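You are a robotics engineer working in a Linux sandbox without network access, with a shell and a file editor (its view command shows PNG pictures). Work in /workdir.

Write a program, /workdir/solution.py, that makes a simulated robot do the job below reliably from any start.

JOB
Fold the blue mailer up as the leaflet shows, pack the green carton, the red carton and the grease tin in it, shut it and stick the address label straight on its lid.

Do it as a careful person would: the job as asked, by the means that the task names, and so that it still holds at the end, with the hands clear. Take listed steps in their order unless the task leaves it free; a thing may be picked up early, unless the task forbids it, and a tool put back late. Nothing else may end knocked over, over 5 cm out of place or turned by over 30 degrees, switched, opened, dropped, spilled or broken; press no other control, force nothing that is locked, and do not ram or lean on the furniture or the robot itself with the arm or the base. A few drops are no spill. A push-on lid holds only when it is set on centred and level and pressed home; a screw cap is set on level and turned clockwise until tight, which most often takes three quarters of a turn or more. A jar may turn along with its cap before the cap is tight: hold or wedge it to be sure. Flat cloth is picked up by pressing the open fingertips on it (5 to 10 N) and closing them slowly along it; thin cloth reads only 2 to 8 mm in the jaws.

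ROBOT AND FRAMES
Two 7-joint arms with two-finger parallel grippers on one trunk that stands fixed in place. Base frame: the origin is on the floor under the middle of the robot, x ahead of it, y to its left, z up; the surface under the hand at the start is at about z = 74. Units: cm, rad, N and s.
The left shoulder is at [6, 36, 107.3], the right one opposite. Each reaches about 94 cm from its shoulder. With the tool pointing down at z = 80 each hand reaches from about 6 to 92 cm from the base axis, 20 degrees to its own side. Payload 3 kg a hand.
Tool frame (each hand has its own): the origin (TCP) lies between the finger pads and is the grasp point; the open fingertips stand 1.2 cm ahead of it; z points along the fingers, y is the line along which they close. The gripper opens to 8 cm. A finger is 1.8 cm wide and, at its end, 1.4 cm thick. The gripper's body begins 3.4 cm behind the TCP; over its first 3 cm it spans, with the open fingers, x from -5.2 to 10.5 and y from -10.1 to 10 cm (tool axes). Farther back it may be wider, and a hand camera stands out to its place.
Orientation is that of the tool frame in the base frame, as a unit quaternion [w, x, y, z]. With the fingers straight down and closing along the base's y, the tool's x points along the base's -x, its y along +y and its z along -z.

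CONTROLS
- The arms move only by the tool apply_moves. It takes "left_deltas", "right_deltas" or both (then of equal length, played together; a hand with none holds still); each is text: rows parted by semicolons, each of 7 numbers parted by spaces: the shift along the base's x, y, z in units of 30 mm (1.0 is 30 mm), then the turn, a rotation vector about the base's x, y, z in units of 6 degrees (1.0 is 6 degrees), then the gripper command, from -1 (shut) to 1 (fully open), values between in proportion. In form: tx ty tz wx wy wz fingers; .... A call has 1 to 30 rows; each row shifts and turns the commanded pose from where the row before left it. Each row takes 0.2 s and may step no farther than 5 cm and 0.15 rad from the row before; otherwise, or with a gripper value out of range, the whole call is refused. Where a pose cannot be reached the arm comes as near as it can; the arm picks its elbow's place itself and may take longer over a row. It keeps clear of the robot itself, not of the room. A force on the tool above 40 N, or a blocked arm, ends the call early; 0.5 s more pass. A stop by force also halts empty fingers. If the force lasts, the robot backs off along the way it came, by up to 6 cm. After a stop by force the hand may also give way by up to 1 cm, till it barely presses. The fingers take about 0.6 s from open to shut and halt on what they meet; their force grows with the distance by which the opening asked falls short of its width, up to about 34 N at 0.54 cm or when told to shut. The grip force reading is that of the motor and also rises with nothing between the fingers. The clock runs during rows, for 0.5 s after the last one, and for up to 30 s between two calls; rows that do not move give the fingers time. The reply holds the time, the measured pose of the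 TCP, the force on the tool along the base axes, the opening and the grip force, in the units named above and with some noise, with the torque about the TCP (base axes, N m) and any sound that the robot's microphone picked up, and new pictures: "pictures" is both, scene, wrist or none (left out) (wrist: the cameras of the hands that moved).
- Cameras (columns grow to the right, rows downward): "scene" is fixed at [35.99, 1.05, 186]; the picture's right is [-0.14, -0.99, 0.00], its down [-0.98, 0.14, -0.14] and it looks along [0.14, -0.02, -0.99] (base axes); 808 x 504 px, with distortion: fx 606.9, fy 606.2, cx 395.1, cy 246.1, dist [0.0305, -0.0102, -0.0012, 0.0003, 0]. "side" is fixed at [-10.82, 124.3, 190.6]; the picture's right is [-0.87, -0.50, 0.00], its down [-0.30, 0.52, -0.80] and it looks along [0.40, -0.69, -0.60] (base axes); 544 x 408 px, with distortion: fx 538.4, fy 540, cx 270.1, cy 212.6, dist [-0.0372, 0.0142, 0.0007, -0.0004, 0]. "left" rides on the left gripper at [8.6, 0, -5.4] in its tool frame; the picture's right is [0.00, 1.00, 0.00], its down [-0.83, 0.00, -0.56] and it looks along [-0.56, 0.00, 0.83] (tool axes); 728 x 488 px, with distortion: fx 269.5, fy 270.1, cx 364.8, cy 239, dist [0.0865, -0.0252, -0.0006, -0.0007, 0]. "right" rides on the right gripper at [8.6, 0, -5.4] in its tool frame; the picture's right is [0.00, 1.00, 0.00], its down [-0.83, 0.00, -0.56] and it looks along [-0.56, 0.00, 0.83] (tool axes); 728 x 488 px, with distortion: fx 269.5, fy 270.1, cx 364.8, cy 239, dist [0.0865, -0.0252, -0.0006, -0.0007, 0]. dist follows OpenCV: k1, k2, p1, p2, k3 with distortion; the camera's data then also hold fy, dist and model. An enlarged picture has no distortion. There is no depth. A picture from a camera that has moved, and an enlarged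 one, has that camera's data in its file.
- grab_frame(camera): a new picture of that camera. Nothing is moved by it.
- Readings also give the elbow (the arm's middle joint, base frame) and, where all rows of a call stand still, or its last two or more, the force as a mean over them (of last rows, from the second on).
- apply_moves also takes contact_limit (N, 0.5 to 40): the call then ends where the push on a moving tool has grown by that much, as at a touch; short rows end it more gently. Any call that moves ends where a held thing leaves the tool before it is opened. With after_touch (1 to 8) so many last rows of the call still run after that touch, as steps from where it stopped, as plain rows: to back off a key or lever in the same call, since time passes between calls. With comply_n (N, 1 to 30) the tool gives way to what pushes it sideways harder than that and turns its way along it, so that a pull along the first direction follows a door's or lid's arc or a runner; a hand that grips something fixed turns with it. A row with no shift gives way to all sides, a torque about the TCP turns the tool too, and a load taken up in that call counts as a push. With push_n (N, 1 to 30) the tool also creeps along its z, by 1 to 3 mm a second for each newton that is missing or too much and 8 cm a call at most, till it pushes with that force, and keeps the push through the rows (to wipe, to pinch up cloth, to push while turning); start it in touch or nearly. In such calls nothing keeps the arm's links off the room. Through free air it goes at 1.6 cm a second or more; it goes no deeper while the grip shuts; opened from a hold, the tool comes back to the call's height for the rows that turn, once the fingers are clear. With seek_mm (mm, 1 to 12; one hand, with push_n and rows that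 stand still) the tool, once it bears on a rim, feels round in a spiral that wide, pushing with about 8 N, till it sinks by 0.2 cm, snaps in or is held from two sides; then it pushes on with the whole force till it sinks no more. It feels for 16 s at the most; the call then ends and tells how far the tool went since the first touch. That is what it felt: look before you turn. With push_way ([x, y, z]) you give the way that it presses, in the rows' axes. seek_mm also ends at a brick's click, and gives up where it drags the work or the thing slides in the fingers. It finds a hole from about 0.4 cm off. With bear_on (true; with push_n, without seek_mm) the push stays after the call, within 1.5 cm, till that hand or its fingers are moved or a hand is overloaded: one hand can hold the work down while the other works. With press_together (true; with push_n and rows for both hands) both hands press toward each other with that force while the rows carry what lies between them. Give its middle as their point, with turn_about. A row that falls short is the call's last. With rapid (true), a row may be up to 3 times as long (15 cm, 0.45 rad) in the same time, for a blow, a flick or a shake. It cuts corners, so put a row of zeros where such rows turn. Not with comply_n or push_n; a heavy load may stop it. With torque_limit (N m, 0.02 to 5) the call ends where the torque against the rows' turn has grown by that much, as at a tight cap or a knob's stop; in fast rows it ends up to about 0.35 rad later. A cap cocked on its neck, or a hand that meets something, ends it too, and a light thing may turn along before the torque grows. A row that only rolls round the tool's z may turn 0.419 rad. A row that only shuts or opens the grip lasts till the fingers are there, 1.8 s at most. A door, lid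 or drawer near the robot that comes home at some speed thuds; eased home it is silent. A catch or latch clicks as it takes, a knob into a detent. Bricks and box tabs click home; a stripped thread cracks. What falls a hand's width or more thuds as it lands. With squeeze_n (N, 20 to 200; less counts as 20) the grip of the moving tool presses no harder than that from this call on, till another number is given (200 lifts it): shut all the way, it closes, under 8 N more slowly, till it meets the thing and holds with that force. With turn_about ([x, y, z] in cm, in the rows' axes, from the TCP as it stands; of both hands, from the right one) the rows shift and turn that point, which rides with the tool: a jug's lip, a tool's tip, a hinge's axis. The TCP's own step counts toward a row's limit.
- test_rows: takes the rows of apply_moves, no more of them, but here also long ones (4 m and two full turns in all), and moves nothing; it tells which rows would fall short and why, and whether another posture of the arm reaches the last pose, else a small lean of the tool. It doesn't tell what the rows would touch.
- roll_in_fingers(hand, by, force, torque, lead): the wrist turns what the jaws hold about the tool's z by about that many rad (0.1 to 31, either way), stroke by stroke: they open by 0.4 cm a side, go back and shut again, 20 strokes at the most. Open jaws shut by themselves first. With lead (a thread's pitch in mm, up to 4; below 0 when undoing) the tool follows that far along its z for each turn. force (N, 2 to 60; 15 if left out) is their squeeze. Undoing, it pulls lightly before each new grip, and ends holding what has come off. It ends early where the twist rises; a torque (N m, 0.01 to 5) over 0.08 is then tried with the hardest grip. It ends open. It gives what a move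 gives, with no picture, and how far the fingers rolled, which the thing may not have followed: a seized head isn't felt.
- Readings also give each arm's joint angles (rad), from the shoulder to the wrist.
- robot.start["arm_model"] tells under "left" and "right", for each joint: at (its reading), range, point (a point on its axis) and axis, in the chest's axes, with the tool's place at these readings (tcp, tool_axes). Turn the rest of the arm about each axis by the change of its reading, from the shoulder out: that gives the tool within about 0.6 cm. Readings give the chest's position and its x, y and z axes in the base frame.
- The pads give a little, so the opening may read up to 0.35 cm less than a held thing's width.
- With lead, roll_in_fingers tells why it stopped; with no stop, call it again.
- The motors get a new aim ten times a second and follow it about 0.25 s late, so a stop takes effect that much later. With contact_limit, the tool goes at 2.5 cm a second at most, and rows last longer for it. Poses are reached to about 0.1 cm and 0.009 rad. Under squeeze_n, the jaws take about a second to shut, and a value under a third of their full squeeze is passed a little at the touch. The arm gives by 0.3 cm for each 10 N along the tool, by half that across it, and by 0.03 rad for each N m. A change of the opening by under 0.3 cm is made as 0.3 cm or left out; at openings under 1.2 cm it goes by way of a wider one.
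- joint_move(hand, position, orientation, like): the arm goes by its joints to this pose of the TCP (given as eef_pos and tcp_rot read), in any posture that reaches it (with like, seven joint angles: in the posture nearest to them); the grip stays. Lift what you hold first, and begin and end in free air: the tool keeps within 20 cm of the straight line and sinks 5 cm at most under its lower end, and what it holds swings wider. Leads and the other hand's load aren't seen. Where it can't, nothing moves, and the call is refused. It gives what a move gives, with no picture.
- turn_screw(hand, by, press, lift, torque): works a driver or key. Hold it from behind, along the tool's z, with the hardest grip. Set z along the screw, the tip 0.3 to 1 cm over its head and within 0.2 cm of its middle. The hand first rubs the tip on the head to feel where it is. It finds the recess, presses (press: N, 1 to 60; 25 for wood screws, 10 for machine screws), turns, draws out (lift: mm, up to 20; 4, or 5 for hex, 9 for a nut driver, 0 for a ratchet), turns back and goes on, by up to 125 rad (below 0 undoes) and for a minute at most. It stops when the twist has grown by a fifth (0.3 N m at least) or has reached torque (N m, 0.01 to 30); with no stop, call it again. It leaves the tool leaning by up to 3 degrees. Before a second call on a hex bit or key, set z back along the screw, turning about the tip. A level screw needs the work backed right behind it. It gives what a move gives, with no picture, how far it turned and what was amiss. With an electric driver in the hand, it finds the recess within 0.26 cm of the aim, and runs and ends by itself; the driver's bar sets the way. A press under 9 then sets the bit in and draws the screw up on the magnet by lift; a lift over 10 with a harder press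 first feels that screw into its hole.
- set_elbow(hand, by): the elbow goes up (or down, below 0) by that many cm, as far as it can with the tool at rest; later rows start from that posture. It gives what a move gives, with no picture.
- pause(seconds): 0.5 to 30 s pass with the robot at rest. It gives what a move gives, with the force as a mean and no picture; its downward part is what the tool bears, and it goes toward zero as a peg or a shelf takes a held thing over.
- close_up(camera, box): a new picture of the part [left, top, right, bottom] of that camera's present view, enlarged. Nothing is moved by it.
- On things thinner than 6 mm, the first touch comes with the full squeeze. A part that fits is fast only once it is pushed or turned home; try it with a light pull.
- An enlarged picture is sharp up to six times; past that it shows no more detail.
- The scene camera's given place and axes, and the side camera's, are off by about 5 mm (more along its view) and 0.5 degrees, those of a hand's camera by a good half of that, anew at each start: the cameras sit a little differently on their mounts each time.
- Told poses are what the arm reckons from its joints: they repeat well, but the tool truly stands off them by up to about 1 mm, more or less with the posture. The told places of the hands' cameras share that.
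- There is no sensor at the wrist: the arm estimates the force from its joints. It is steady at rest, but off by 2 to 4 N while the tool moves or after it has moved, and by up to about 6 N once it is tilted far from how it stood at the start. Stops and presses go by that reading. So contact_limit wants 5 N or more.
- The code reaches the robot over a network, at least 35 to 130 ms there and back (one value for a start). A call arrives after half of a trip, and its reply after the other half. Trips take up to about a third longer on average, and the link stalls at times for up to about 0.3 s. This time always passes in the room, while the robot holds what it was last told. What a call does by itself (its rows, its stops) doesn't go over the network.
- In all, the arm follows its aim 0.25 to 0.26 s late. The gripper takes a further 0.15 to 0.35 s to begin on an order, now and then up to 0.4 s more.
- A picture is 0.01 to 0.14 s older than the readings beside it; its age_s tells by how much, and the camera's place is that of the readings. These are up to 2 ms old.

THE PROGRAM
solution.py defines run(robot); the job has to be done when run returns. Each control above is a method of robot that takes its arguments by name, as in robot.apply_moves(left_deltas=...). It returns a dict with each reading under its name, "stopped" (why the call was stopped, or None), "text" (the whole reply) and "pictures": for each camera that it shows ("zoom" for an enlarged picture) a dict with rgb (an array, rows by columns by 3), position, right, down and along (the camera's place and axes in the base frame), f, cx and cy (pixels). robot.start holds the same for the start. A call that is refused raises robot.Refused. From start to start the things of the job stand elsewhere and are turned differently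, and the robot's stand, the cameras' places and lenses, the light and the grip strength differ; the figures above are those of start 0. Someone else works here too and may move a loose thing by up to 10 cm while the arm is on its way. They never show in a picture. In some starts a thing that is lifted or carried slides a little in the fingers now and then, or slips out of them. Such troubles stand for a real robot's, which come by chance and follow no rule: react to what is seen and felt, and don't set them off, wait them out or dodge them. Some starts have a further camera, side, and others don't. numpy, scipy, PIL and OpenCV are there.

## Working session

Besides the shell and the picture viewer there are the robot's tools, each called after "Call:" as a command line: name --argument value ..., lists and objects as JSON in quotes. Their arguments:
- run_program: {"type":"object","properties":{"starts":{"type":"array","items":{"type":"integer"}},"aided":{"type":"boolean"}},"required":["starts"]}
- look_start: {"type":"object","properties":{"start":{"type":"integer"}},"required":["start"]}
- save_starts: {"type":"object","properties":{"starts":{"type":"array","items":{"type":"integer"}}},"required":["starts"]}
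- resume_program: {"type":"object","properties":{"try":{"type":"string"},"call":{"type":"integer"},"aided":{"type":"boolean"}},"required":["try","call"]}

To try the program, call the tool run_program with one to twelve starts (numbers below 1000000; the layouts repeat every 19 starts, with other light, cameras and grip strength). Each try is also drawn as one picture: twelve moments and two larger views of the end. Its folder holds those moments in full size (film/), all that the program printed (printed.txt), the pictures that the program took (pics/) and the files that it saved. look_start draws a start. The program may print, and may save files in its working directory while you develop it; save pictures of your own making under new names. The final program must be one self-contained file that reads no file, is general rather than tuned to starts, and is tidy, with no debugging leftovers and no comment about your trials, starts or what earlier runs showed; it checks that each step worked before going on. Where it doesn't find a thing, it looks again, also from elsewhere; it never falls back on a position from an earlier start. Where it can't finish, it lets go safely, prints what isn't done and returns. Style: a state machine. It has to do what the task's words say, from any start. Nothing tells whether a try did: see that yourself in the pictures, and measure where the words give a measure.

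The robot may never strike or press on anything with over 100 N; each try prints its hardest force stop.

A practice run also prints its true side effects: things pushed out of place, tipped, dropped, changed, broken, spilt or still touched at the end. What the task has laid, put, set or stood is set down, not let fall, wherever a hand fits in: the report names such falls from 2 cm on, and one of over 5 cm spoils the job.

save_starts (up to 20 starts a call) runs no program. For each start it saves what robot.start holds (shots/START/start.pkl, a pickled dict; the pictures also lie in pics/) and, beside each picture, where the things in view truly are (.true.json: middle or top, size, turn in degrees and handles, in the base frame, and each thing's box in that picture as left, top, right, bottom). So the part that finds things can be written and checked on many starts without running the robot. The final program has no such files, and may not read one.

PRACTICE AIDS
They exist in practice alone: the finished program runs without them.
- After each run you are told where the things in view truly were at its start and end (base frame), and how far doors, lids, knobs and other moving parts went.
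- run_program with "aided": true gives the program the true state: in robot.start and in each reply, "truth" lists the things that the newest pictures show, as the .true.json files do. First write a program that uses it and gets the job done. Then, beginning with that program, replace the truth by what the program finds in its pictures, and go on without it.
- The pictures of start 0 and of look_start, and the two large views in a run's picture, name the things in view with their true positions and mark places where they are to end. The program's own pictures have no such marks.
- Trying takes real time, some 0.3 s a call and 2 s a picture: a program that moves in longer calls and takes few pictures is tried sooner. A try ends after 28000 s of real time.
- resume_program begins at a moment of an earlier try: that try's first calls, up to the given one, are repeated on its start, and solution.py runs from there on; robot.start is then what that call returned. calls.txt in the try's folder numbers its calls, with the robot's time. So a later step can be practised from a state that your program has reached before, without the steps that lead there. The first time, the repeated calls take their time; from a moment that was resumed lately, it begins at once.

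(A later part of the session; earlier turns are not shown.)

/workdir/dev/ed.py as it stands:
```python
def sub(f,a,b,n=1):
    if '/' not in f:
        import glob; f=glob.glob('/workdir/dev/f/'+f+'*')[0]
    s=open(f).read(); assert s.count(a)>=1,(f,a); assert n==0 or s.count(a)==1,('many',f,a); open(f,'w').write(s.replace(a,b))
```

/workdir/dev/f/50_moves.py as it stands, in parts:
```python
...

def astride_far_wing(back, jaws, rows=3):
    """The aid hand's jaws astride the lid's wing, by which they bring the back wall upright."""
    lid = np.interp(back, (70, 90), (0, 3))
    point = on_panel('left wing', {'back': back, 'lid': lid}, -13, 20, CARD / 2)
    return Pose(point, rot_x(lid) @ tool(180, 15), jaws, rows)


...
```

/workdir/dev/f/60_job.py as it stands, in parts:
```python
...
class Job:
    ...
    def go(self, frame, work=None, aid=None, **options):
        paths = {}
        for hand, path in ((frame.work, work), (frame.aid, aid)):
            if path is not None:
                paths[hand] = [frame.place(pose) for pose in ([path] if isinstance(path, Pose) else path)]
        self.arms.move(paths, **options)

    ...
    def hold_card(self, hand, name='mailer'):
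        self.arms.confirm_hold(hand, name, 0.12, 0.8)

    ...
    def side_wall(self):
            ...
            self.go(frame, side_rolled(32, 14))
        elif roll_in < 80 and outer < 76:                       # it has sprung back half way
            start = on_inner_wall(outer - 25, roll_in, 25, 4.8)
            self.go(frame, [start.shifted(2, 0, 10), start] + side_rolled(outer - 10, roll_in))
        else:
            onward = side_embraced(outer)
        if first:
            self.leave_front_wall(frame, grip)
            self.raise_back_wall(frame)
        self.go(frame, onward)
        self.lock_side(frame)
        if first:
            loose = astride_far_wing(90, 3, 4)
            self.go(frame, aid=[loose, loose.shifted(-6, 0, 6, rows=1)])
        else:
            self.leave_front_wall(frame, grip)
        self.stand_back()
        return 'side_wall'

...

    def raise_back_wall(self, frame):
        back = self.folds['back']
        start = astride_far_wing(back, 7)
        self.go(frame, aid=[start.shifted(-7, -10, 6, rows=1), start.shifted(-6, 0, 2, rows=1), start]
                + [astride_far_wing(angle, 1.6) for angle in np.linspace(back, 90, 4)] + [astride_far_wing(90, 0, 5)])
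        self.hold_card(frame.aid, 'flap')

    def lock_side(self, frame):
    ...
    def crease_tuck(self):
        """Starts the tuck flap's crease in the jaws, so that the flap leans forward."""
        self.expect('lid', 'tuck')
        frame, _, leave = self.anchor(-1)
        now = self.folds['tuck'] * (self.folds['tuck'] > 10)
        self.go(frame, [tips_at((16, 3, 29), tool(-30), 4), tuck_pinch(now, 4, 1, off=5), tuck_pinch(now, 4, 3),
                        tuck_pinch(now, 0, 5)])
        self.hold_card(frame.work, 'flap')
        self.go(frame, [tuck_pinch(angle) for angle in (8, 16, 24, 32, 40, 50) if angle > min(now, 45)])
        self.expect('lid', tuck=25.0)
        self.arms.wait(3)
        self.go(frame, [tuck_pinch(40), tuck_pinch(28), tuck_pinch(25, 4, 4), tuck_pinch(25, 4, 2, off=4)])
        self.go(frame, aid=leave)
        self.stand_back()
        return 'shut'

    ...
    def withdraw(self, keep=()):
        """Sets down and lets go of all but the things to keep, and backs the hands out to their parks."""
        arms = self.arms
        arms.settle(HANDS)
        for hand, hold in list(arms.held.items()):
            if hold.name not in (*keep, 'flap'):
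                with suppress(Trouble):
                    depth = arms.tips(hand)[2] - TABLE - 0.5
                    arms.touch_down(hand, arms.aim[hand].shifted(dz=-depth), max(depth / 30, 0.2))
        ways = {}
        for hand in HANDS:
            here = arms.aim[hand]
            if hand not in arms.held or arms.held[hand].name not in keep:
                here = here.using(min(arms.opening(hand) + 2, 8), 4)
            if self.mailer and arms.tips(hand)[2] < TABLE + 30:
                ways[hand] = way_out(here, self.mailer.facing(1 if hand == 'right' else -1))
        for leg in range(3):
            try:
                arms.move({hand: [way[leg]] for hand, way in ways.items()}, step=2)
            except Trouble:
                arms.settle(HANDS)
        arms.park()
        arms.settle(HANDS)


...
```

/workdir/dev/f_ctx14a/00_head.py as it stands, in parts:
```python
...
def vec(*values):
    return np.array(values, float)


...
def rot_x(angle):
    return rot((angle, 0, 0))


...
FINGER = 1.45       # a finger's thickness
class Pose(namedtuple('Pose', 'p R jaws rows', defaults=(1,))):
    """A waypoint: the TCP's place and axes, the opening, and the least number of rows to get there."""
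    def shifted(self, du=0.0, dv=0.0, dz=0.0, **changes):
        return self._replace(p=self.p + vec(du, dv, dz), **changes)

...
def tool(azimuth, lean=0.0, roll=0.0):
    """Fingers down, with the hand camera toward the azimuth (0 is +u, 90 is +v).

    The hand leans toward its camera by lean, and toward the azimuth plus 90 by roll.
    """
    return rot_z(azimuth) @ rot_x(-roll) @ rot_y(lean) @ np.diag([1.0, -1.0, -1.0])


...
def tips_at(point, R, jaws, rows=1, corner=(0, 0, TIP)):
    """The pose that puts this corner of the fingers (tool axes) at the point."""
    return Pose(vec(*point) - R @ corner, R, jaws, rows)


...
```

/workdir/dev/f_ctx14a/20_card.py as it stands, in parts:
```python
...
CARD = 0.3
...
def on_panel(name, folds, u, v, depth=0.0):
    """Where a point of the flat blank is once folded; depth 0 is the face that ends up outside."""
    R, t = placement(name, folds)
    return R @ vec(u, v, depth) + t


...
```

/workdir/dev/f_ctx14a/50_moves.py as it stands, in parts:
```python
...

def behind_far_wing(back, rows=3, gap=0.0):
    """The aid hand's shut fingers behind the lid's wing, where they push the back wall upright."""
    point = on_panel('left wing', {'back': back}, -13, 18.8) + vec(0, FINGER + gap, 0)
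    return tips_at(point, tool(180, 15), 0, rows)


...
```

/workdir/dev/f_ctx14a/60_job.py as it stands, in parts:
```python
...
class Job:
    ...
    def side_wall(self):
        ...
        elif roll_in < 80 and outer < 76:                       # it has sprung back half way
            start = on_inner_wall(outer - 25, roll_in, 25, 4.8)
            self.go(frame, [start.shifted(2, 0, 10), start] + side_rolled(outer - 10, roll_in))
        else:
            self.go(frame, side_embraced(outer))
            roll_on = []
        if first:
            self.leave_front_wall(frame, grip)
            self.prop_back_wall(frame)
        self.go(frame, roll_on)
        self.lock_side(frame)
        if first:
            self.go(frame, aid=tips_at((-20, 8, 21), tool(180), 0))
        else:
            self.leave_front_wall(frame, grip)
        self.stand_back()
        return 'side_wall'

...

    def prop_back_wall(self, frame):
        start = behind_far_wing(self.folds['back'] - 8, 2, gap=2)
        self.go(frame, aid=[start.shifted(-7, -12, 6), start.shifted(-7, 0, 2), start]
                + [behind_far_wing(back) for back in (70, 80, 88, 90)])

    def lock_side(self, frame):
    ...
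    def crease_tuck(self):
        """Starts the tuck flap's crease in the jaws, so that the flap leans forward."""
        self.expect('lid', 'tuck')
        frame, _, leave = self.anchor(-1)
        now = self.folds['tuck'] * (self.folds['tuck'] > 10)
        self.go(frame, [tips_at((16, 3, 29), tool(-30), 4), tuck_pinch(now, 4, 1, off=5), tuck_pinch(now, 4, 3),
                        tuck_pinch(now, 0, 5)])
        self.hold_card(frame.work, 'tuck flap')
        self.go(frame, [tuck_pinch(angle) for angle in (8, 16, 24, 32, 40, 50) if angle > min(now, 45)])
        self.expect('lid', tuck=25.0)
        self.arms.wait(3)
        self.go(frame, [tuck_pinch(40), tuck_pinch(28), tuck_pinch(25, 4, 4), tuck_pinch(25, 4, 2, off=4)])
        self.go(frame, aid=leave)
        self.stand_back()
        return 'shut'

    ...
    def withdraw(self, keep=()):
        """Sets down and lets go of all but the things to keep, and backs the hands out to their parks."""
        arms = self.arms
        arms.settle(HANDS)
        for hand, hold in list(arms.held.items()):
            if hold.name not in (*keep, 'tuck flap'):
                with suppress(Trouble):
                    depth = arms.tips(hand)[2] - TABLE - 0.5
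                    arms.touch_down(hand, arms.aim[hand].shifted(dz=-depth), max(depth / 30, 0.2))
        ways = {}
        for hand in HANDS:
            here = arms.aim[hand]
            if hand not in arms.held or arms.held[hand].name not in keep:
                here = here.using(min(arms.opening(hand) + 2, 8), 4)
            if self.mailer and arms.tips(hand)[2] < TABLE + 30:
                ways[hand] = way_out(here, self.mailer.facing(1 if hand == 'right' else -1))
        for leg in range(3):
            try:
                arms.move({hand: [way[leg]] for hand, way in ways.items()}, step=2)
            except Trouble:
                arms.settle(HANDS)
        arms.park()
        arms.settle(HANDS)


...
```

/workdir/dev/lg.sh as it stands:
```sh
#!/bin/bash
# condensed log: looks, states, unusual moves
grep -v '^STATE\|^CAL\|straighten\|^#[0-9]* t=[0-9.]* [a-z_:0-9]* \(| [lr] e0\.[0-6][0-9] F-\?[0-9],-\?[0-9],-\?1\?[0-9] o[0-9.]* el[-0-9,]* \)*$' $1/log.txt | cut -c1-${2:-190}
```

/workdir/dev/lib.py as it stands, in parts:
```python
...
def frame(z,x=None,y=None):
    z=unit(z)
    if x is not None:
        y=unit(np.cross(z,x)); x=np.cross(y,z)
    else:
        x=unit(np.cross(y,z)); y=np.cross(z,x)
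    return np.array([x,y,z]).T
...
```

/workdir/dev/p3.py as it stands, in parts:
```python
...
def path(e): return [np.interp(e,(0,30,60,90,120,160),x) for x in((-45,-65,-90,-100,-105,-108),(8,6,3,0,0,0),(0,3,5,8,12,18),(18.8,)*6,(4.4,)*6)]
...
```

```bash
cd /workdir; cat dev/f/00_head.py dev/f/10_arms.py dev/f/20_card.py
```

```text
"""Folds a roll-end mailer, packs two cartons and a tin in it, shuts it and labels its lid.

Lengths are in cm and angles in degrees. The mailer's own frame has its origin on the table under
the middle of the floor panel, u along the floor's long side, v toward the lid and z up.
"""
import re
from collections import Counter, namedtuple
from contextlib import suppress

import cv2
import numpy as np
from scipy.optimize import least_squares
from scipy.spatial.transform import Rotation

TABLE = 74.0
HANDS = ('left', 'right')


class Trouble(Exception):
    """A step did not go as planned."""


class OutOfReach(Trouble):
    """An arm cannot follow its path."""


# ---------------------------------------------------------------- geometry

def vec(*values):
    return np.array(values, float)


def sin(angle):
    return np.sin(np.radians(angle))


def cos(angle):
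    return np.cos(np.radians(angle))


def wrap(angle, low=-180.0, span=360.0):
    return (angle - low) % span + low


def rot(vector):
    """The rotation matrix of a rotation vector in degrees."""
    return cv2.Rodrigues(np.radians(vec(*vector)))[0]


def rotvec(R):
    return np.degrees(Rotation.from_matrix(R).as_rotvec())


def rot_x(angle):
    return rot((angle, 0, 0))


def rot_y(angle):
    return rot((0, angle, 0))


def rot_z(angle):
    return rot((0, 0, angle))


def rise(height):
    return vec(0, 0, height)


TIP = 1.28          # how far the fingertips stand ahead of the TCP
FINGER = 1.45       # a finger's thickness


class Pose(namedtuple('Pose', 'p R jaws rows', defaults=(1,))):
    """A waypoint: the TCP's place and axes, the opening, and the least number of rows to get there."""

    def shifted(self, du=0.0, dv=0.0, dz=0.0, **changes):
        return self._replace(p=self.p + vec(du, dv, dz), **changes)

    def turned(self, Q, about):
        return self._replace(p=vec(*about) + Q @ (self.p - about), R=Q @ self.R)

    def using(self, jaws, rows=1):
        return self._replace(jaws=jaws, rows=rows)


def tool(azimuth, lean=0.0, roll=0.0):
    """Fingers down, with the hand camera toward the azimuth (0 is +u, 90 is +v).

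    The hand leans toward its camera by lean, and toward the azimuth plus 90 by roll.
    """
    return rot_z(azimuth) @ rot_x(-roll) @ rot_y(lean) @ np.diag([1.0, -1.0, -1.0])


def leaning(azimuth, outward, forward):
    """Like tool, but leaning toward +u and toward -v."""
    return rot((forward, outward, 0)) @ tool(azimuth)


def tips_at(point, R, jaws, rows=1, corner=(0, 0, TIP)):
    """The pose that puts this corner of the fingers (tool axes) at the point."""
    return Pose(vec(*point) - R @ corner, R, jaws, rows)


class Frame:
    """The frame of a thing on the table.

    With side -1 it is mirrored in u and the hands swap parts, so one routine serves both ends of
    the mailer: the hand named work is on the side of +u, the hand named aid on the other.
    """

    def __init__(self, x, y, yaw, side=1):
        self.x, self.y, self.yaw, self.side = x, y, yaw, side
        self.origin = vec(x, y, TABLE)
        self.R = rot_z(yaw) @ np.diag([side, 1, 1])
        self.aid, self.work = HANDS[::side]

    def facing(self, side):
        return Frame(self.x, self.y, self.yaw, side)

    def to_base(self, points):
        return self.origin + np.asarray(points, float) @ self.R.T

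    def from_base(self, points):
        return (np.asarray(points, float) - self.origin) @ self.R

    def place(self, pose):
        return pose._replace(p=self.to_base(pose.p), R=self.R @ pose.R @ np.diag([1, self.side, 1]))

    def take(self, pose):
        """The reverse of place."""
        return pose._replace(p=self.from_base(pose.p), R=self.R.T @ pose.R @ np.diag([1, self.side, 1]))

    def offset_from(self, other, radius=10.0):
        """About how far a point at that radius has gone between the two frames."""
        turn = np.radians(abs(wrap(self.yaw - other.yaw)))
        return np.hypot(self.x - other.x, self.y - other.y) + radius * turn


# ---------------------------------------------------------------- the arms

DOWN = tool(180)
PARK = {'left': Pose(vec(58, 38, 108), tool(90, 22), None),
        'right': Pose(vec(58, -38, 108), tool(-90, 22), None)}
PARK_JOINTS = (-0.1, -0.05, -0.05, 2.12, 0.4, 1.17, -1.9)
MID_YAW = {'left': -75.0, 'right': 75.0}        # the middle of each wrist's range
FAST = dict(step=4.5, turn=8.0)


def split_turn(R, hand):
    """An orientation as a lean (two numbers) and a yaw inside the wrist's range."""
    axis = np.cross(rise(-1), R[:, 2])
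    size = np.linalg.norm(axis)
    lean = axis / max(size, 1e-9) * np.degrees(np.arctan2(size, -R[2, 2]))
    Q = rot(-lean) @ R @ DOWN.T
    return vec(lean[0], lean[1], wrap(np.degrees(np.arctan2(Q[1, 0], Q[0, 0])), MID_YAW[hand] - 180))


def join_turn(parts):
    return rot((parts[0], parts[1], 0)) @ rot_z(parts[2]) @ DOWN


Hold = namedtuple('Hold', 'name least')         # what a hand holds, and the opening below which it is gone


class Arms:
    """Plays paths of waypoints (base frame), keeps the newest readings and watches what the hands hold."""

    def __init__(self, robot):
        self.robot = robot
        self.now = dict(robot.start)
        self.aim = {hand: self.pose(hand) for hand in HANDS}
        self.held = {}
        self.clicks = 0

    def call(self, control, **args):
        try:
            reply = getattr(self.robot, control)(**args)
        except self.robot.Refused as refusal:
            raise Trouble(f'{control} was refused: {refusal}') from None
        self.now.update(reply)
        self.clicks += sum(line.count('click') for line in re.findall(r'heard:.*', reply['text']))
        for hand, hold in list(self.held.items()):
            if self.opening(hand) < hold.least:
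                del self.held[hand]
                raise Trouble(f'the {hold.name} has slipped out of the {hand} hand')
        return reply

    def confirm_hold(self, hand, name, least, most):
        """Checks by the opening that the jaws have shut on the thing; it is watched till they open."""
        if not least < self.opening(hand) < most:
            raise Trouble(f'the {name} is not in the {hand} hand')
        self.held[hand] = Hold(name, least)

    def pose(self, hand):
        w, x, y, z = self.now[hand + '_tcp_rot']
        return Pose(vec(*self.now[hand + '_eef_pos']), Rotation.from_quat([x, y, z, w]).as_matrix(),
                    self.opening(hand))

    def tips(self, hand):
        pose = self.pose(hand)
        return pose.p + pose.R[:, 2] * TIP

    def opening(self, hand):
        return self.now[hand + '_opening']

    def force(self, hand):
        return vec(*self.now[hand + '_force'])

    def wait(self, seconds):
        self.call('pause', seconds=seconds)

    def move(self, paths, step=3.0, turn=6.9):
        """Plays the hands' paths together, waypoint by waypoint; raises Trouble if they are held up."""
        hitches = 0
        while any(paths.values()):
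            rows = self.interpolate(paths, step, turn)
            reply = self.play({hand: poses[:30] for hand, poses in rows.items()})
            stop, done = reply['stopped'] or '', 30
            short = re.search(r'\(row (\d+): [^;]*; short by ([\d.]+) cm', reply['text'])
            slid = re.search(r'row (\d+).*left the tool', stop)
            if stop or short or not all(self.on_aim(hand) for hand in rows):
                hitches += 1
                self.settle(rows)
                if slid:                                        # only a flap slid off a finger
                    done = int(slid.group(1))
                elif short and not stop and float(short.group(2)) < 3:      # skirt what is out of reach
                    done = int(short.group(1))
                elif stop:
                    raise Trouble(stop)
                elif short:
                    raise OutOfReach('a hand cannot reach its aim')
                else:
                    done = min(30, max(map(len, rows.values())) - 1)
                if hitches > 8:
                    raise OutOfReach('a hand does not get to its aim')
            paths = {hand: poses[done:] for hand, poses in rows.items()}

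    def touch_down(self, hand, pose, step=0.15, limit=7.0):
        """Goes straight toward the pose till the hand, or what it holds, bears on something; gives what is left."""
        rows = self.interpolate({hand: [pose]}, step, 3.0)
        if self.play({hand: rows[hand][:30]}, contact_limit=limit)['stopped']:
            self.settle([hand])
        return np.linalg.norm(self.aim[hand].p - pose.p)

    def play(self, rows, **limits):
        return self.call('apply_moves', **limits, **{
            hand + '_deltas': ';'.join(self.row(hand, pose) for pose in poses) for hand, poses in rows.items()})

    def settle(self, hands):
        """After a stop the robot goes on from where the hands are."""
        for hand in hands:
            self.aim[hand] = self.pose(hand)._replace(jaws=self.aim[hand].jaws)

    def on_aim(self, hand):
        miss = np.linalg.norm(self.pose(hand).p - self.aim[hand].p)
        return miss < 0.45 + 0.035 * np.linalg.norm(self.force(hand))

    def interpolate(self, paths, step, turn):
        rows = {hand: [self.aim[hand]] for hand in paths}
        for index in range(max(map(len, paths.values()))):
            legs, count = {}, 1
            for hand, path in paths.items():
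                start, goal = rows[hand][-1], path[min(index, len(path) - 1)]
                first = split_turn(start.R, hand)
                change = split_turn(goal.R, hand) - first
                swing = 20 * max(np.linalg.norm(rotvec(join_turn(first + change * (t + 0.05))
                                                       @ join_turn(first + change * t).T))
                                 for t in (0, 0.5, 0.95))
                count = max(count, np.linalg.norm(goal.p - start.p) / step, swing / turn,
                            goal.rows if index < len(path) else 1)
                legs[hand] = start, goal, first, change
            count = int(np.ceil(count - 0.01))
            for hand, (start, goal, first, change) in legs.items():
                jaws = start.jaws if goal.jaws is None else goal.jaws
                rows[hand] += [Pose(start.p + (goal.p - start.p) * t, join_turn(first + change * t), jaws)
                               for t in np.arange(1, count + 1) / count]
        return {hand: poses[1:] for hand, poses in rows.items()}

    def row(self, hand, pose):
        last = self.aim[hand]
        if pose.jaws > last.jaws + 0.1:
            self.held.pop(hand, None)
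        shift, turn = np.round(pose.p - last.p, 2), np.round(rotvec(pose.R @ last.R.T), 2)
        self.aim[hand] = Pose(last.p + shift, rot(turn) @ last.R, pose.jaws)
        fingers = np.clip(pose.jaws / 4 - 1, -1, 1)
        return ' '.join(f'{number:.5f}' for number in (*shift / 3, *turn / 6, fingers))

    def park(self):
        """Takes the hands up beside the work, their cameras on it and their elbows high."""
        with suppress(OutOfReach):
            self.move({hand: [PARK[hand]] for hand in HANDS}, **FAST)
        for hand in HANDS:
            if np.abs(vec(*self.now[hand + '_joint angles']) - PARK_JOINTS)[[1, 3, 4, 6]].max() > 0.07:
                self.straighten(hand)

    def straighten(self, hand):
        x, y, z, w = Rotation.from_matrix(PARK[hand].R).as_quat()
        self.call('joint_move', hand=hand, position=PARK[hand].p.tolist(), orientation=[w, x, y, z],
                  like=list(PARK_JOINTS))
        self.settle([hand])


# ---------------------------------------------------------------- the mailer's blank

CARD = 0.3
HALF_DEPTH = 5.66       # from the floor's middle to the front and back creases
WALL = 6.9              # the front wall's height
RIDGE = 23.53           # the tuck flap's crease on the blank
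RIM = 7.05              # the height of the shut lid
LABEL_U = 2.0           # where the leaflet shows the label on the lid
END = {1: 'right', -1: 'left'}

Panel = namedtuple('Panel', 'parent hinge outward outline')


def blank_panels():
    """Each panel: what it hangs on, a point of its crease, its way out from there, its flat outline."""
    def both(half):
        return np.array(half + [(-u, v) for u, v in reversed(half)])

    panels = {
        'floor': Panel(None, (0, 5.66), (0, -1), both([(9.83, -5.66), (9.83, 5.66)])),
        'front': Panel('floor', (0, -5.66), (0, -1), both([(9.58, -5.66), (9.58, -12.56)])),
        'back': Panel('floor', (0, 5.66), (0, 1), both([(9.58, 5.66), (9.58, 12.6)])),
        'lid': Panel('back', (0, 12.59), (0, 1), both([(8.8, 12.59), (8.8, 23.58)])),
        'tuck': Panel('lid', (0, RIDGE), (0, 1), both([(8.26, RIDGE), (8.26, 27.7), (7.6, 29.2), (6.1, 29.88)]))}
    ear = [(9.48, 12.38), (12.3, 12.2), (14.8, 10.8), (14.8, 6.35), (14.35, 5.96), (9.48, 5.96)]
    wing = [(8.7, 12.83), (9.7, 12.95), (10.7, 13.35), (11.8, 14.05), (12.9, 15.1), (14.72, 17.5),
            (14.72, 20.8), (8.7, 22.93)]
    for sign, end in END.items():
        for name, parent, outline in (
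                ('outer', 'floor', [(9.83, -5.8), (16.85, -5.8), (16.85, 5.8), (9.83, 5.8)]),
                ('top', end + ' outer', [(16.73, -5.42), (17.41, -5.4), (17.41, 5.4), (16.73, 5.42)]),
                ('inner', end + ' top', [(17.41, -5.4), (24.16, -5.1), (24.16, 5.1), (17.41, 5.4)]),
                ('front ear', 'front', [(u, -v) for u, v in ear]),
                ('back ear', 'back', ear),
                ('wing', 'lid', wing)):
            panels[f'{end} {name}'] = Panel(parent, (sign * outline[0][0], 0), (sign, 0),
                                            np.array(outline) * (sign, 1))
    return panels


PANELS = blank_panels()


def placement(name, folds):
    """The turn and shift that take a panel from the flat blank into the mailer's frame."""
    panel = PANELS[name]
    R, t = placement(panel.parent, folds) if panel.parent else (np.eye(3), np.zeros(3))
    hinge = vec(*panel.hinge, CARD / 2)
    Q = rot(vec(panel.outward[1], -panel.outward[0], 0) * folds.get(name, 0.0))
    return R @ Q, t + R @ (hinge - Q @ hinge)


def on_panel(name, folds, u, v, depth=0.0):
    """Where a point of the flat blank is once folded; depth 0 is the face that ends up outside."""
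    R, t = placement(name, folds)
    return R @ vec(u, v, depth) + t


def finger_points(jaws, fingers):
    """The fingers' edges in the tool frame, from the tips back."""
    z = np.arange(TIP, -2.6, -0.1)
    half_width = np.interp(-z, [-TIP, -0.93, 0.67, 2.57], [0.55, 0.87, 0.87, 1.0])
    thickness = np.interp(-z, [0.67, 2.57], [FINGER, 2.8])
    return np.array([[sx * half_width[i], sy * (jaws / 2 + outer * thickness[i]), z[i]]
                     for i in range(len(z)) for sy in fingers for sx in (-1, 1) for outer in (0, 1)])


def touching(name, folds, R, jaws, along, lever, rows=2, gap=0.0, fingers=(1,)):
    """The pose at which the fingers bear on a panel's outer face.

    The fingertip's nearest corner is lever from the crease, and its middle at along on the crease.
    """
    panel = PANELS[name]
    out = vec(*panel.outward, 0)
    crease = np.abs(np.cross(out, rise(1)))
    hinge = vec(*panel.hinge, 0) @ out
    Q, t = placement(name, folds)
    points = finger_points(jaws, fingers) @ R.T @ Q
    tip = points[:4 * len(fingers)]
    p = out * (hinge + lever - (tip @ out).min()) + crease * (along - (tip @ crease).mean())
    points = points + p
    span = panel.outline @ crease[:2]
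    over = ((points @ out <= (panel.outline @ out[:2]).max())
            & (points @ crease >= span.min()) & (points @ crease <= span.max()))
    return Pose(Q @ (p - rise(points[over, 2].max() + gap)) + t, R, jaws, rows)
```

```bash
cd /workdir; cp -r dev/f dev/f_ctx14b; cat dev/ed.py; python3 - <<'EOF'
import sys; sys.path.insert(0,'dev')
from ed import sub
sub('50','''def astride_far_wing(back, jaws, rows=3):
    """The aid hand's jaws astride the lid's wing, by which they bring the back wall upright."""
    lid = np.interp(back, (70, 90), (0, 3))
    point = on_panel('left wing', {'back': back, 'lid': lid}, -13, 20, CARD / 2)
    return Pose(point, rot_x(lid) @ tool(180, 15), jaws, rows)
''','''def behind_far_wing(back, rows=3, gap=0.0):
    """The aid hand's shut fingers behind the lid's wing, where they push the back wall upright."""
    point = on_panel('left wing', {'back': back}, -13, 18.8) + vec(0, FINGER + gap, 0)
    return tips_at(point, tool(180, 15), 0, rows)
''')
sub('60','''    def raise_back_wall(self, frame):
        back = self.folds['back']
        start = astride_far_wing(back, 7)
        self.go(frame, aid=[start.shifted(-7, -10, 6, rows=1), start.shifted(-6, 0, 2, rows=1), start]
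                + [astride_far_wing(angle, 1.6) for angle in np.linspace(back, 90, 4)] + [astride_far_wing(90, 0, 5)])
        self.hold_card(frame.aid, 'flap')
''','''    def prop_back_wall(self, frame):
        start = behind_far_wing(self.folds['back'] - 8, 2, gap=2)
        self.go(frame, aid=[start.shifted(-7, -12, 6), start.shifted(-7, 0, 2), start]
                + [behind_far_wing(back) for back in (70, 80, 88, 90)])
''')
sub('60','self.raise_back_wall(frame)','self.prop_back_wall(frame)')
sub('60','''            loose = astride_far_wing(90, 3, 4)
            self.go(frame, aid=[loose, loose.shifted(-6, 0, 6, rows=1)])
''','''            self.go(frame, aid=tips_at((-20, 8, 21), tool(180), 0))
''')
sub('60',"self.hold_card(frame.work, 'flap')","self.hold_card(frame.work, 'tuck flap')")
sub('60',"(*keep, 'flap')","(*keep, 'tuck flap')")
EOF
diff dev/f_ctx14a/60_job.py dev/f/60_job.py; dev/lg.sh runs/110_start21 200 | head -60
```

```text
def sub(f,a,b,n=1):
    if '/' not in f:
        import glob; f=glob.glob('/workdir/dev/f/'+f+'*')[0]
    s=open(f).read(); assert s.count(a)>=1,(f,a); assert n==0 or s.count(a)==1,('many',f,a); open(f,'w').write(s.replace(a,b))
259c259
<         roll_on = [on_inner_wall(90, angle, 15, 4.7, 7) for angle in (69, 80)]
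---
>         onward = [on_inner_wall(90, angle, 15, 4.7, 7) for angle in (69, 80)] + [astride_side(11.6, 5.6, 15, 7)]
268,269c268
<             self.go(frame, side_embraced(outer))
<             roll_on = []
---
>             onward = side_embraced(outer)
273c272
<         self.go(frame, roll_on)
---
>         self.go(frame, onward)
323,325c322,323
<         self.go(frame, [astride_side(*leg) for leg in ((11.6, 5.6, 15, 7), (11, 5.5, 15, 6.2), (10.5, 5.4, 15, 5.4),
<                                                        (10.4, 4.5, 12, 5.4))]
<                 + [astride_side(10.3, 3.1, 0, 5.4, rows=4)])
---
>         self.go(frame, [astride_side(11, 5.5, 15, 6.2), astride_side(10.5, 5.4, 15, 5.4),
>                         astride_side(10.4, 4.5, 12, 5.4), astride_side(10.3, 3.1, 0, 5.4, rows=4)])
== survey call 0
      FIND address label 5 (array([ 62.31, -43.75,  81.6 ]), np.float64(-80.7)) ([62.2, -43.7, 81.5], -81.0, 0)
layout 2 [50.68, -6.48, -96.45] true [50.71, -6.42, -96.59] edge 40.0 rear 92.0 [59.5, 27.0, 88.0] [62.31, -43.75, -80.65]
== front_wall call 9
      LOOK approach:1289<front_wall:1391 [50.66, -6.46, -96.44] d=0.03 s=0.64 ERR=0.11 | 
#15 t=30 front_wall:1393 | r e1.68 F-2,1,-3 o0.00 el12,-17 stopped in row 30 (left hand): the force on the tool passed its limit at 40 N (the readings are
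TROUBLE stopped in row 30 (left hand): the force on the tool passed its limit at 40 N (the readings are from after the stop); the commanded pose is now the measured one
== recover call 15
#18 t=38 withdraw:1832 | l e0.21 F-1,-1,1 o8.00 el28,29 | r e0.73 F0,3,-3 o1.99 el-17,-15  d as far as the arm can: row 9 (row 9: joint 4 at its end (1 is at the shoulder); short by 0.7 cm and 0.0 rad
      LOOK stand_back:1282<recover:1811 [54.29, -6.68, -92.76] d=4.28 s=0.95 ERR=0.17 F=37 RF=0(0) LF=0 | 
== front_wall call 24
      LOOK approach:1289<front_wall:1391 [54.31, -6.66, -92.74] d=0.03 s=0.62 ERR=0.09 | 
      LOOK stand_back:1282<front_wall:1397 [54.37, -6.73, -92.33] d=0.16 s=0.94 ERR=0.07 F=87 RF=-13(-13) LF=-12 | 
== front_wall call 39
== square_up call 39
      LOOK approach:1289<take_front_wall:1307<square_up:1408 [54.36, -6.76, -92.3] d=0.04 s=0.82 ERR=0.14 | 
      LOOK stand_back:1282<square_up:1411 [50.42, -5.44, -89.59] d=0.20 s=0.93 ERR=0.10 floor=0 B=-0 F=87 | 
== square_up call 54
== back_wall call 54
      LOOK approach:1289<take_front_wall:1307<back_wall:1417 [50.42, -5.49, -89.58] d=0.05 s=0.83 ERR=0.11 | 
#71 t=173 back_wall:1428 | l e0.78 F-7,4,21 o7.96 el27,28 
      LOOK stand_back:1282<back_wall:1435 [50.06, -5.39, -89.8] d=0.41 s=0.86 ERR=0.06 floor=0 B=79 lid=1(1) F=87 | 
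== square_up call 79
== side_wall call 79
      LOOK approach:1289<take_front_wall:1307<side_wall:1462 [50.1, -5.39, -89.71] d=0.05 s=0.72 ERR=0.06 | 
      LOOK side_wall:1464 [59.52, -10.39, -90.19] d=0.15 s=0.65 ERR=0.08 B=74(74) | 
      LOOK fold_ears:1504<side_wall:1468 [59.5, -10.35, -90.19] d=0.05 s=0.61 ERR=0.06 B=64(64) LB=79 LF=74(77) | 
#115 t=295 lock_side:1537 | l e0.17 F-1,1,5 o1.28 el25,15  heard: click, click
      LOOK stand_back:1282<side_wall:1484 [59.52, -10.49, -90.73] d=0.24 s=0.82 ERR=0.03 Lo=86 Lt=54 Li=50 LF=90 LB=90 F=88 B=90 lid=2(2) | 
== side_wall call 122
== side_wall call 122
      LOOK approach:1289<take_front_wall:1307<side_wall:1462 [59.44, -10.5, -90.52] d=0.12 s=0.69 ERR=0.19 | 
      LOOK side_wall:1464 [59.99, 7.98, -89.91] d=0.18 s=0.68 ERR=0.05 | 
      LOOK fold_ears:1504<side_wall:1468 [59.96, 8.07, -89.88] d=0.09 s=0.61 ERR=0.09 RB=85 RF=78 | 
#150 t=380 lock_side:1531 | r e0.23 F0,-2,1 o1.89 el30,-24 stopped in row 12 (right hand): the held thing left the tool; the commanded pose is now the mea
#156 t=391 lock_side:1537 | r e0.29 F-2,1,4 o1.32 el33,-27  heard: click, click
      LOOK stand_back:1282<side_wall:1484 [59.97, 8.11, -89.82] d=0.06 s=0.79 ERR=0.07 Ro=89 Rt=59 Ri=49 RF=90 RB=89 F=90 B=90 lid=-0 | 
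== side_wall call 165
== centre call 165
      LOOK approach:1289<anchor:1325<recentre:1556<centre:1548 [60.03, 8.11, -89.85] d=0.06 s=0.64 ERR=0.02 | 
      LOOK stand_back:1282<recentre:1559<centre:1548 [57.09, -2.1, -89.76] d=0.31 s=0.83 ERR=0.06 lid=1 | 
== centre call 179
== pick call 179
      FIND green carton 3 (array([51.36, 27.51, 76.33]), np.float64(85.3)) ([51.4, 27.6, 75.6], 86.0, 0)
      FIND green carton 2 (array([51.36, 27.48, 76.35]), np.float64(85.2)) ([51.4, 27.6, 75.6], 86.0, 0)
      FIND green carton 2 (array([51.39, 27.48, 76.37]), np.float64(85.2)) ([51.4, 27.6, 75.6], 86.0, 0)
== place call 192
      LOOK approach:1289<place:1618 [57.16, -2.01, -89.84] d=0.13 s=0.52 ERR=0.11 | 
      LOOK stand_back:1282<place:1625 [57.1, -2.11, -89.84] d=0.12 s=0.80 ERR=0.07 lid=1 | 
== pick call 204
      FIND green carton 3 (array([57.73, -4.83, 76.06]), np.float64(-179.4)) ([57.9, -4.8, 75.1], -180.0, 0)
== pick call 207
      FIND red carton 3 (array([59.11, 26.91, 76.31]), np.float64(85.6)) ([59.2, 26.9, 75.6], 86.0, 0)
      FIND red carton 2 (array([59.14, 26.9 , 76.34]), np.float64(85.4)) ([59.2, 26.9, 75.6], 86.0, 0)
      FIND red carton 2 (array([59.19, 26.97, 76.25]), np.float64(85.4)) ([59.2, 26.9, 75.6], 86.0, 0)
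== place call 220
      LOOK approach:1289<place:1618 [57.14, -2.09, -89.7] d=0.08 s=0.53 ERR=0.06 | 
      LOOK stand_back:1282<place:1625 [57.07, -2.12, -89.71] d=0.08 s=0.80 ERR=0.07 lid=1 | 
== pick call 233
      FIND red carton 3 (array([57.72,  0.8 , 76.05]), np.float64(-179.8)) ([57.9, 0.8, 75.1], -180.0, 0)
```

```bash
cd /workdir; cat dev/f/40_bench.py; cat dev/f/90_dev.py dev/mk.sh dev/ev.sh dev/lg.sh
```

```text
# ---------------------------------------------------------------- where to work


Block = namedtuple('Block', 'frame half_u half_v')          # something that stands on the table

# For each step: the room that it needs before and behind the mailer's middle, the most x that the
# arms are good for, the wanted y, and the boxes (u0, u1, v0, v1) that the mailer and the hands
# sweep at the height of the order board and at that of the label feeder.
Stage = namedtuple('Stage', 'before behind most y low high')
FLAT_BLANK = [(-24.2, 24.2, -6, 6), (-15, 17, -6, 30)]
STAGES = {
    'back wall': Stage(5.5, 32, 50.5, 3, FLAT_BLANK, FLAT_BLANK),
    'left wall': Stage(12, 24, 60, 3, [(-26, 0, -6, 21), (-29, 0, -3, 1)], [(0, 24.2, -6, 6)]),
    'right wall': Stage(12, 22, 60, 10, [(-10, 0, -6, 6)], [(0, 34, -11, 17), (0, 25, 0, 24), (0, 40, -3, 2)]),
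    'packing': Stage(12, 20, 57, 0, [(-20, 0, -6, 6)], [(0, 16, -20, 10)]),
}


def box_points(u0, u1, v0, v1):
    u, v = np.meshgrid(np.linspace(u0, u1, 16), np.linspace(v0, v1, 8))
    return np.stack([u.ravel(), v.ravel(), np.zeros(u.size)], -1)


def clearance(points, block):
    """How far the nearest of the points (last but one axis) keeps from the block; negative inside."""
    beyond = np.abs(block.frame.from_base(points)[..., :2]) - (block.half_u, block.half_v)
    return (np.linalg.norm(np.maximum(beyond, 0), axis=-1) + np.minimum(beyond.max(-1), 0)).min(-1)


def label_frame(label):
    return Frame(*label.top[:2], wrap(label.yaw, -180, 180))


class Bench:
    """The free table: the x of its front edge and of the leaflet's foot, and what stands at its sides."""

    def __init__(self, edge, rear, board, label):
        self.edge, self.rear, self.label = edge, rear, label
        self.board = Block(board, 6, 12.5)
        self.feeder = Block(Frame(*label_frame(label).to_base((0, 4.3, 0))[:2], label.yaw), 6, 5.9)

    def height_at(self, point):
        return TABLE + BOARD_TOP * (clearance(point[None], self.board) < 0)

    def place_for(self, step, side):
        """The square place for that step that keeps best clear of the board and the feeder."""
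        stage = STAGES[step]
        least = self.edge + stage.before
        most = max(min(self.rear - stage.behind, stage.most + 2), least)
        wanted = vec(min(most, stage.most), stage.y)
        x, y = np.meshgrid(np.arange(most, max(least, wanted[0] - 7) - 0.1, -0.5), np.arange(-14, 26, 0.5))
        places = np.stack([x.ravel(), y.ravel(), np.zeros(x.size)], -1)
        stretch = np.maximum(places[:, 0] + 0.44 * (places[:, 1] - stage.y) - stage.most, 0)
        cost = (self.crowding(places, -90, stage.low, stage.high) + 0.2 * stretch ** 2
                + 0.03 * (places[:, 0] - wanted[0]) ** 2 + 0.004 * (places[:, 1] - wanted[1]) ** 2)
        return Frame(*places[cost.argmin(), :2], -90, side)

    def push_for(self, frame, need):
        """The shift in u and v that brings the flat blank so much nearer to the edge, clear of the rest."""
        slants = np.linspace(-0.6, 0.6, 13)
        shifts = np.stack([slants, -np.ones(13), np.zeros(13)], -1)
        shifts *= need / -(shifts @ frame.R[0])[:, None]
        cost = self.crowding(frame.to_base(shifts), frame.yaw, FLAT_BLANK, FLAT_BLANK) + 2 * slants ** 2
        return shifts[cost.argmin(), :2]

    def crowding(self, places, yaw, low, high):
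        """For each place, a cost that grows as the boxes come nearer to the board or the feeder."""
        cost = 0
        for boxes, block in ((low, self.board), (high, self.feeder)):
            points = np.vstack([box_points(*box) for box in boxes]) @ rot_z(yaw).T
            cost = cost + np.maximum(2.5 - clearance(places[:, None] + points, block), 0) ** 2
        return cost




# ================= dev only
import sys, json, time, traceback
np.set_printoptions(precision=2, suppress=True, linewidth=200)
LOG = open('log.txt', 'w')
REC = open('looks.jsonl', 'w')
def log(*a):
    print(*a, file=LOG); LOG.flush()
def where():
    f = sys._getframe(); n = []
    while f:
        if f.f_code.co_name in Job.__dict__ and f.f_code.co_name not in ('go', 'run'): n.append('%s:%d' % (f.f_code.co_name, f.f_lineno))
        f = f.f_back
    return '<'.join(n)
TR = {}; ALL = {}; NC = [0]; PICS = []
def absorb(r):
    for t in r.get('truth') or []: TR[t['name']] = t; ALL[t['name']] = t
_call = Arms.call
def call(self, control, **k):
    try: r = _call(self, control, **k)
    except Trouble as e:
        log('REFUSED', e); NC[0] += 1; raise
    NC[0] += 1
    if control in ('grab_frame', 'close_up'):
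        absorb(r); PICS.append((NC[0], k['camera'], control == 'close_up')); return r
    hs = [h for h in HANDS if h + '_deltas' in k or k.get('hand') == h]
    ex = [l for l in r['text'].split('\n') if not l.startswith(('left_', 'right_', 'chest', 'clock', 'stopped', 'stops so far')) and 'joints allow' not in l and l.strip()]
    log('#%d t=%.0f %s' % (NC[0], r['clock'], where().split('<')[0] if control == 'apply_moves' else control),
        *['| %s e%.2f F%d,%d,%d o%.2f el%d,%d' % (h[0], np.linalg.norm(vec(*r[h + '_eef_pos']) - self.aim[h].p), *np.round(r[h + '_force']), r[h + '_opening'], *r[h + '_elbow'][:2]) for h in hs],
        (r['stopped'] or '')[:95], *[e[-110:] for e in ex])
    return r
Arms.call = call
ROWS = open('rows.jsonl', 'w')
_play = Arms.play
def play(self, rows, **k):
    for h, ps in rows.items():
        ROWS.write(json.dumps(dict(h=h, n=NC[0] + 1, w=where().replace('<run', ''), q=self.now[h + '_joint angles'], P=[[*p.p.round(2), *rotvec(p.R).round(2)] for p in ps])) + '\n')
    ROWS.flush(); return _play(self, rows, **k)
Arms.play = play
_str = Arms.straighten
def straighten(self, hand):
    j = vec(*self.now[hand + '_joint angles']); _str(self, hand); log('   straighten', hand, j, vec(*self.now[hand + '_joint angles']))
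Arms.straighten = straighten
NAMES = {'front': 'front wall', 'back': 'back wall', 'lid': 'lid', 'tuck': 'tuck flap'}
for e in END.values():
    NAMES.update({e + ' outer': e + ' outer wall', e + ' top': e + ' wall top', e + ' inner': e + ' inner wall', e + ' front ear': e + ' front ear', e + ' back ear': e + ' back ear', e + ' wing': e + ' lid wing'})
SHORT = {n: ''.join(w[0].upper() if w in ('left', 'right', 'front', 'back') else w[0] if w != 'ear' else '' for w in n.split()) if n not in ('lid', 'tuck') else n for n in NAMES}
PIV = {'front': (0, -5.66), 'back': (0, 5.66), 'lid': (0, 12.59), 'tuck': (0, 23.53)}
for sg, e in END.items():
    PIV.update({e + ' outer': (9.83 * sg, 0), e + ' top': (16.73 * sg, 0), e + ' inner': (17.41 * sg, 0), e + ' front ear': (9.48 * sg, -9.19), e + ' back ear': (9.48 * sg, 9.19), e + ' wing': (8.7 * sg, 17.9)})
def true_state(folds):
    got = {n: TR['blue mailer ' + m]['now'] for n, m in NAMES.items() if 'blue mailer ' + m in TR}
    full = dict(folds, **got); P = []; Q = []; W = []
    m = TR.get('blue mailer')
    if m: P.append((0, 0)); Q.append(m['centre'][:2]); W.append(1)
    for n in got:
        chain = []; p = PANELS[n].parent
        while p != 'floor': chain.append(p); p = PANELS[p].parent
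        w = 1 if all(c in got for c in chain) else .15
        if n in ('tuck', 'left wing', 'right wing') and w < 1: continue
        P.append(on_panel(n, full, *PIV[n], .15)[:2]); Q.append(TR['blue mailer ' + NAMES[n]]['pivot'][:2]); W.append(w)
    if not P: return None, got
    P, Q, W = np.array(P, float), np.array(Q, float), np.array(W)[:, None]
    pm, qm = (P * W).sum(0) / W.sum(), (Q * W).sum(0) / W.sum(); a, c = (P - pm) * W, Q - qm
    s_, c_ = (a[:, 0] * c[:, 1] - a[:, 1] * c[:, 0]).sum(), (a * c).sum()
    if m: s_ += 30 * sin(m['yaw']); c_ += 30 * cos(m['yaw'])
    if 'lid' in got: ax = TR['blue mailer lid']['axis']; s_ += 60 * ax[1]; c_ += 60 * ax[0]
    yaw = np.degrees(np.arctan2(s_, c_)); o = qm - rot_z(yaw)[:2, :2] @ pm
    return Frame(o[0], o[1], yaw), got
def fr(F): return F and [round(float(v), 2) for v in (F.x, F.y, F.yaw)]
def record(kind, **k):
    REC.write(json.dumps(dict(kind=kind, where=where(), pics=list(PICS), truth=TR, **k)) + '\n'); REC.flush()
def fresh(): TR.clear(); PICS.clear()
def show(got): return ' '.join('%s=%.0f' % (SHORT[n], v) for n, v in got.items() if abs(v) > .9)
EDGES={0:28.5,1:25.5,2:38,3:24,4:29.5,5:29,6:43.5,7:34,8:40,9:29,10:40,11:25.5,12:39.5,13:39.5,14:34.5,15:39,16:34,17:34.5,18:40}
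CENTRES=[(46.0,2.7),(43.3,-1),(50.7,-6.4),(35.5,7.5),(41.6,-3.1),(46.9,9.5),(56.3,16.5),(51,11.7),(56.4,8.1),(46,3.1),(56.6,-2.1),(38,4.2),(55.1,-4.8),(52.3,-2),(51.8,-2.1),(58.1,-3),(47.3,5.5),(46.3,6.4),(51.8,-6.1)]
REAR=[50.5,51,54,55,51.5,49,53.5,50.5,52.5,50.5,50,50.5,53.5,54,53.5,50,55,55,53.5]
def tframe(n): t = ALL[n]; return Frame(*t['centre'][:2], t['yaw'])
#!/bin/bash
cd /workdir/dev/f; cat [0-6]*.py "$@" > /workdir/solution.py; python3 -m py_compile /workdir/solution.py
#!/bin/bash
# events only
for r in "$@"; do echo "--- $r $(grep -o '^layout [0-9]*' $r/log.txt)"; grep -v '^STATE\|^CAL' $r/log.txt | grep 'TROUBLE\|HELD\|STUCK\|thud\|REFUSED\|force\|far as\|left the tool\|Traceback\|None' | cut -c1-170 | head -${N:-14}; done
#!/bin/bash
# condensed log: looks, states, unusual moves
grep -v '^STATE\|^CAL\|straighten\|^#[0-9]* t=[0-9.]* [a-z_:0-9]* \(| [lr] e0\.[0-6][0-9] F-\?[0-9],-\?[0-9],-\?1\?[0-9] o[0-9.]* el[-0-9,]* \)*$' $1/log.txt | cut -c1-${2:-190}
```

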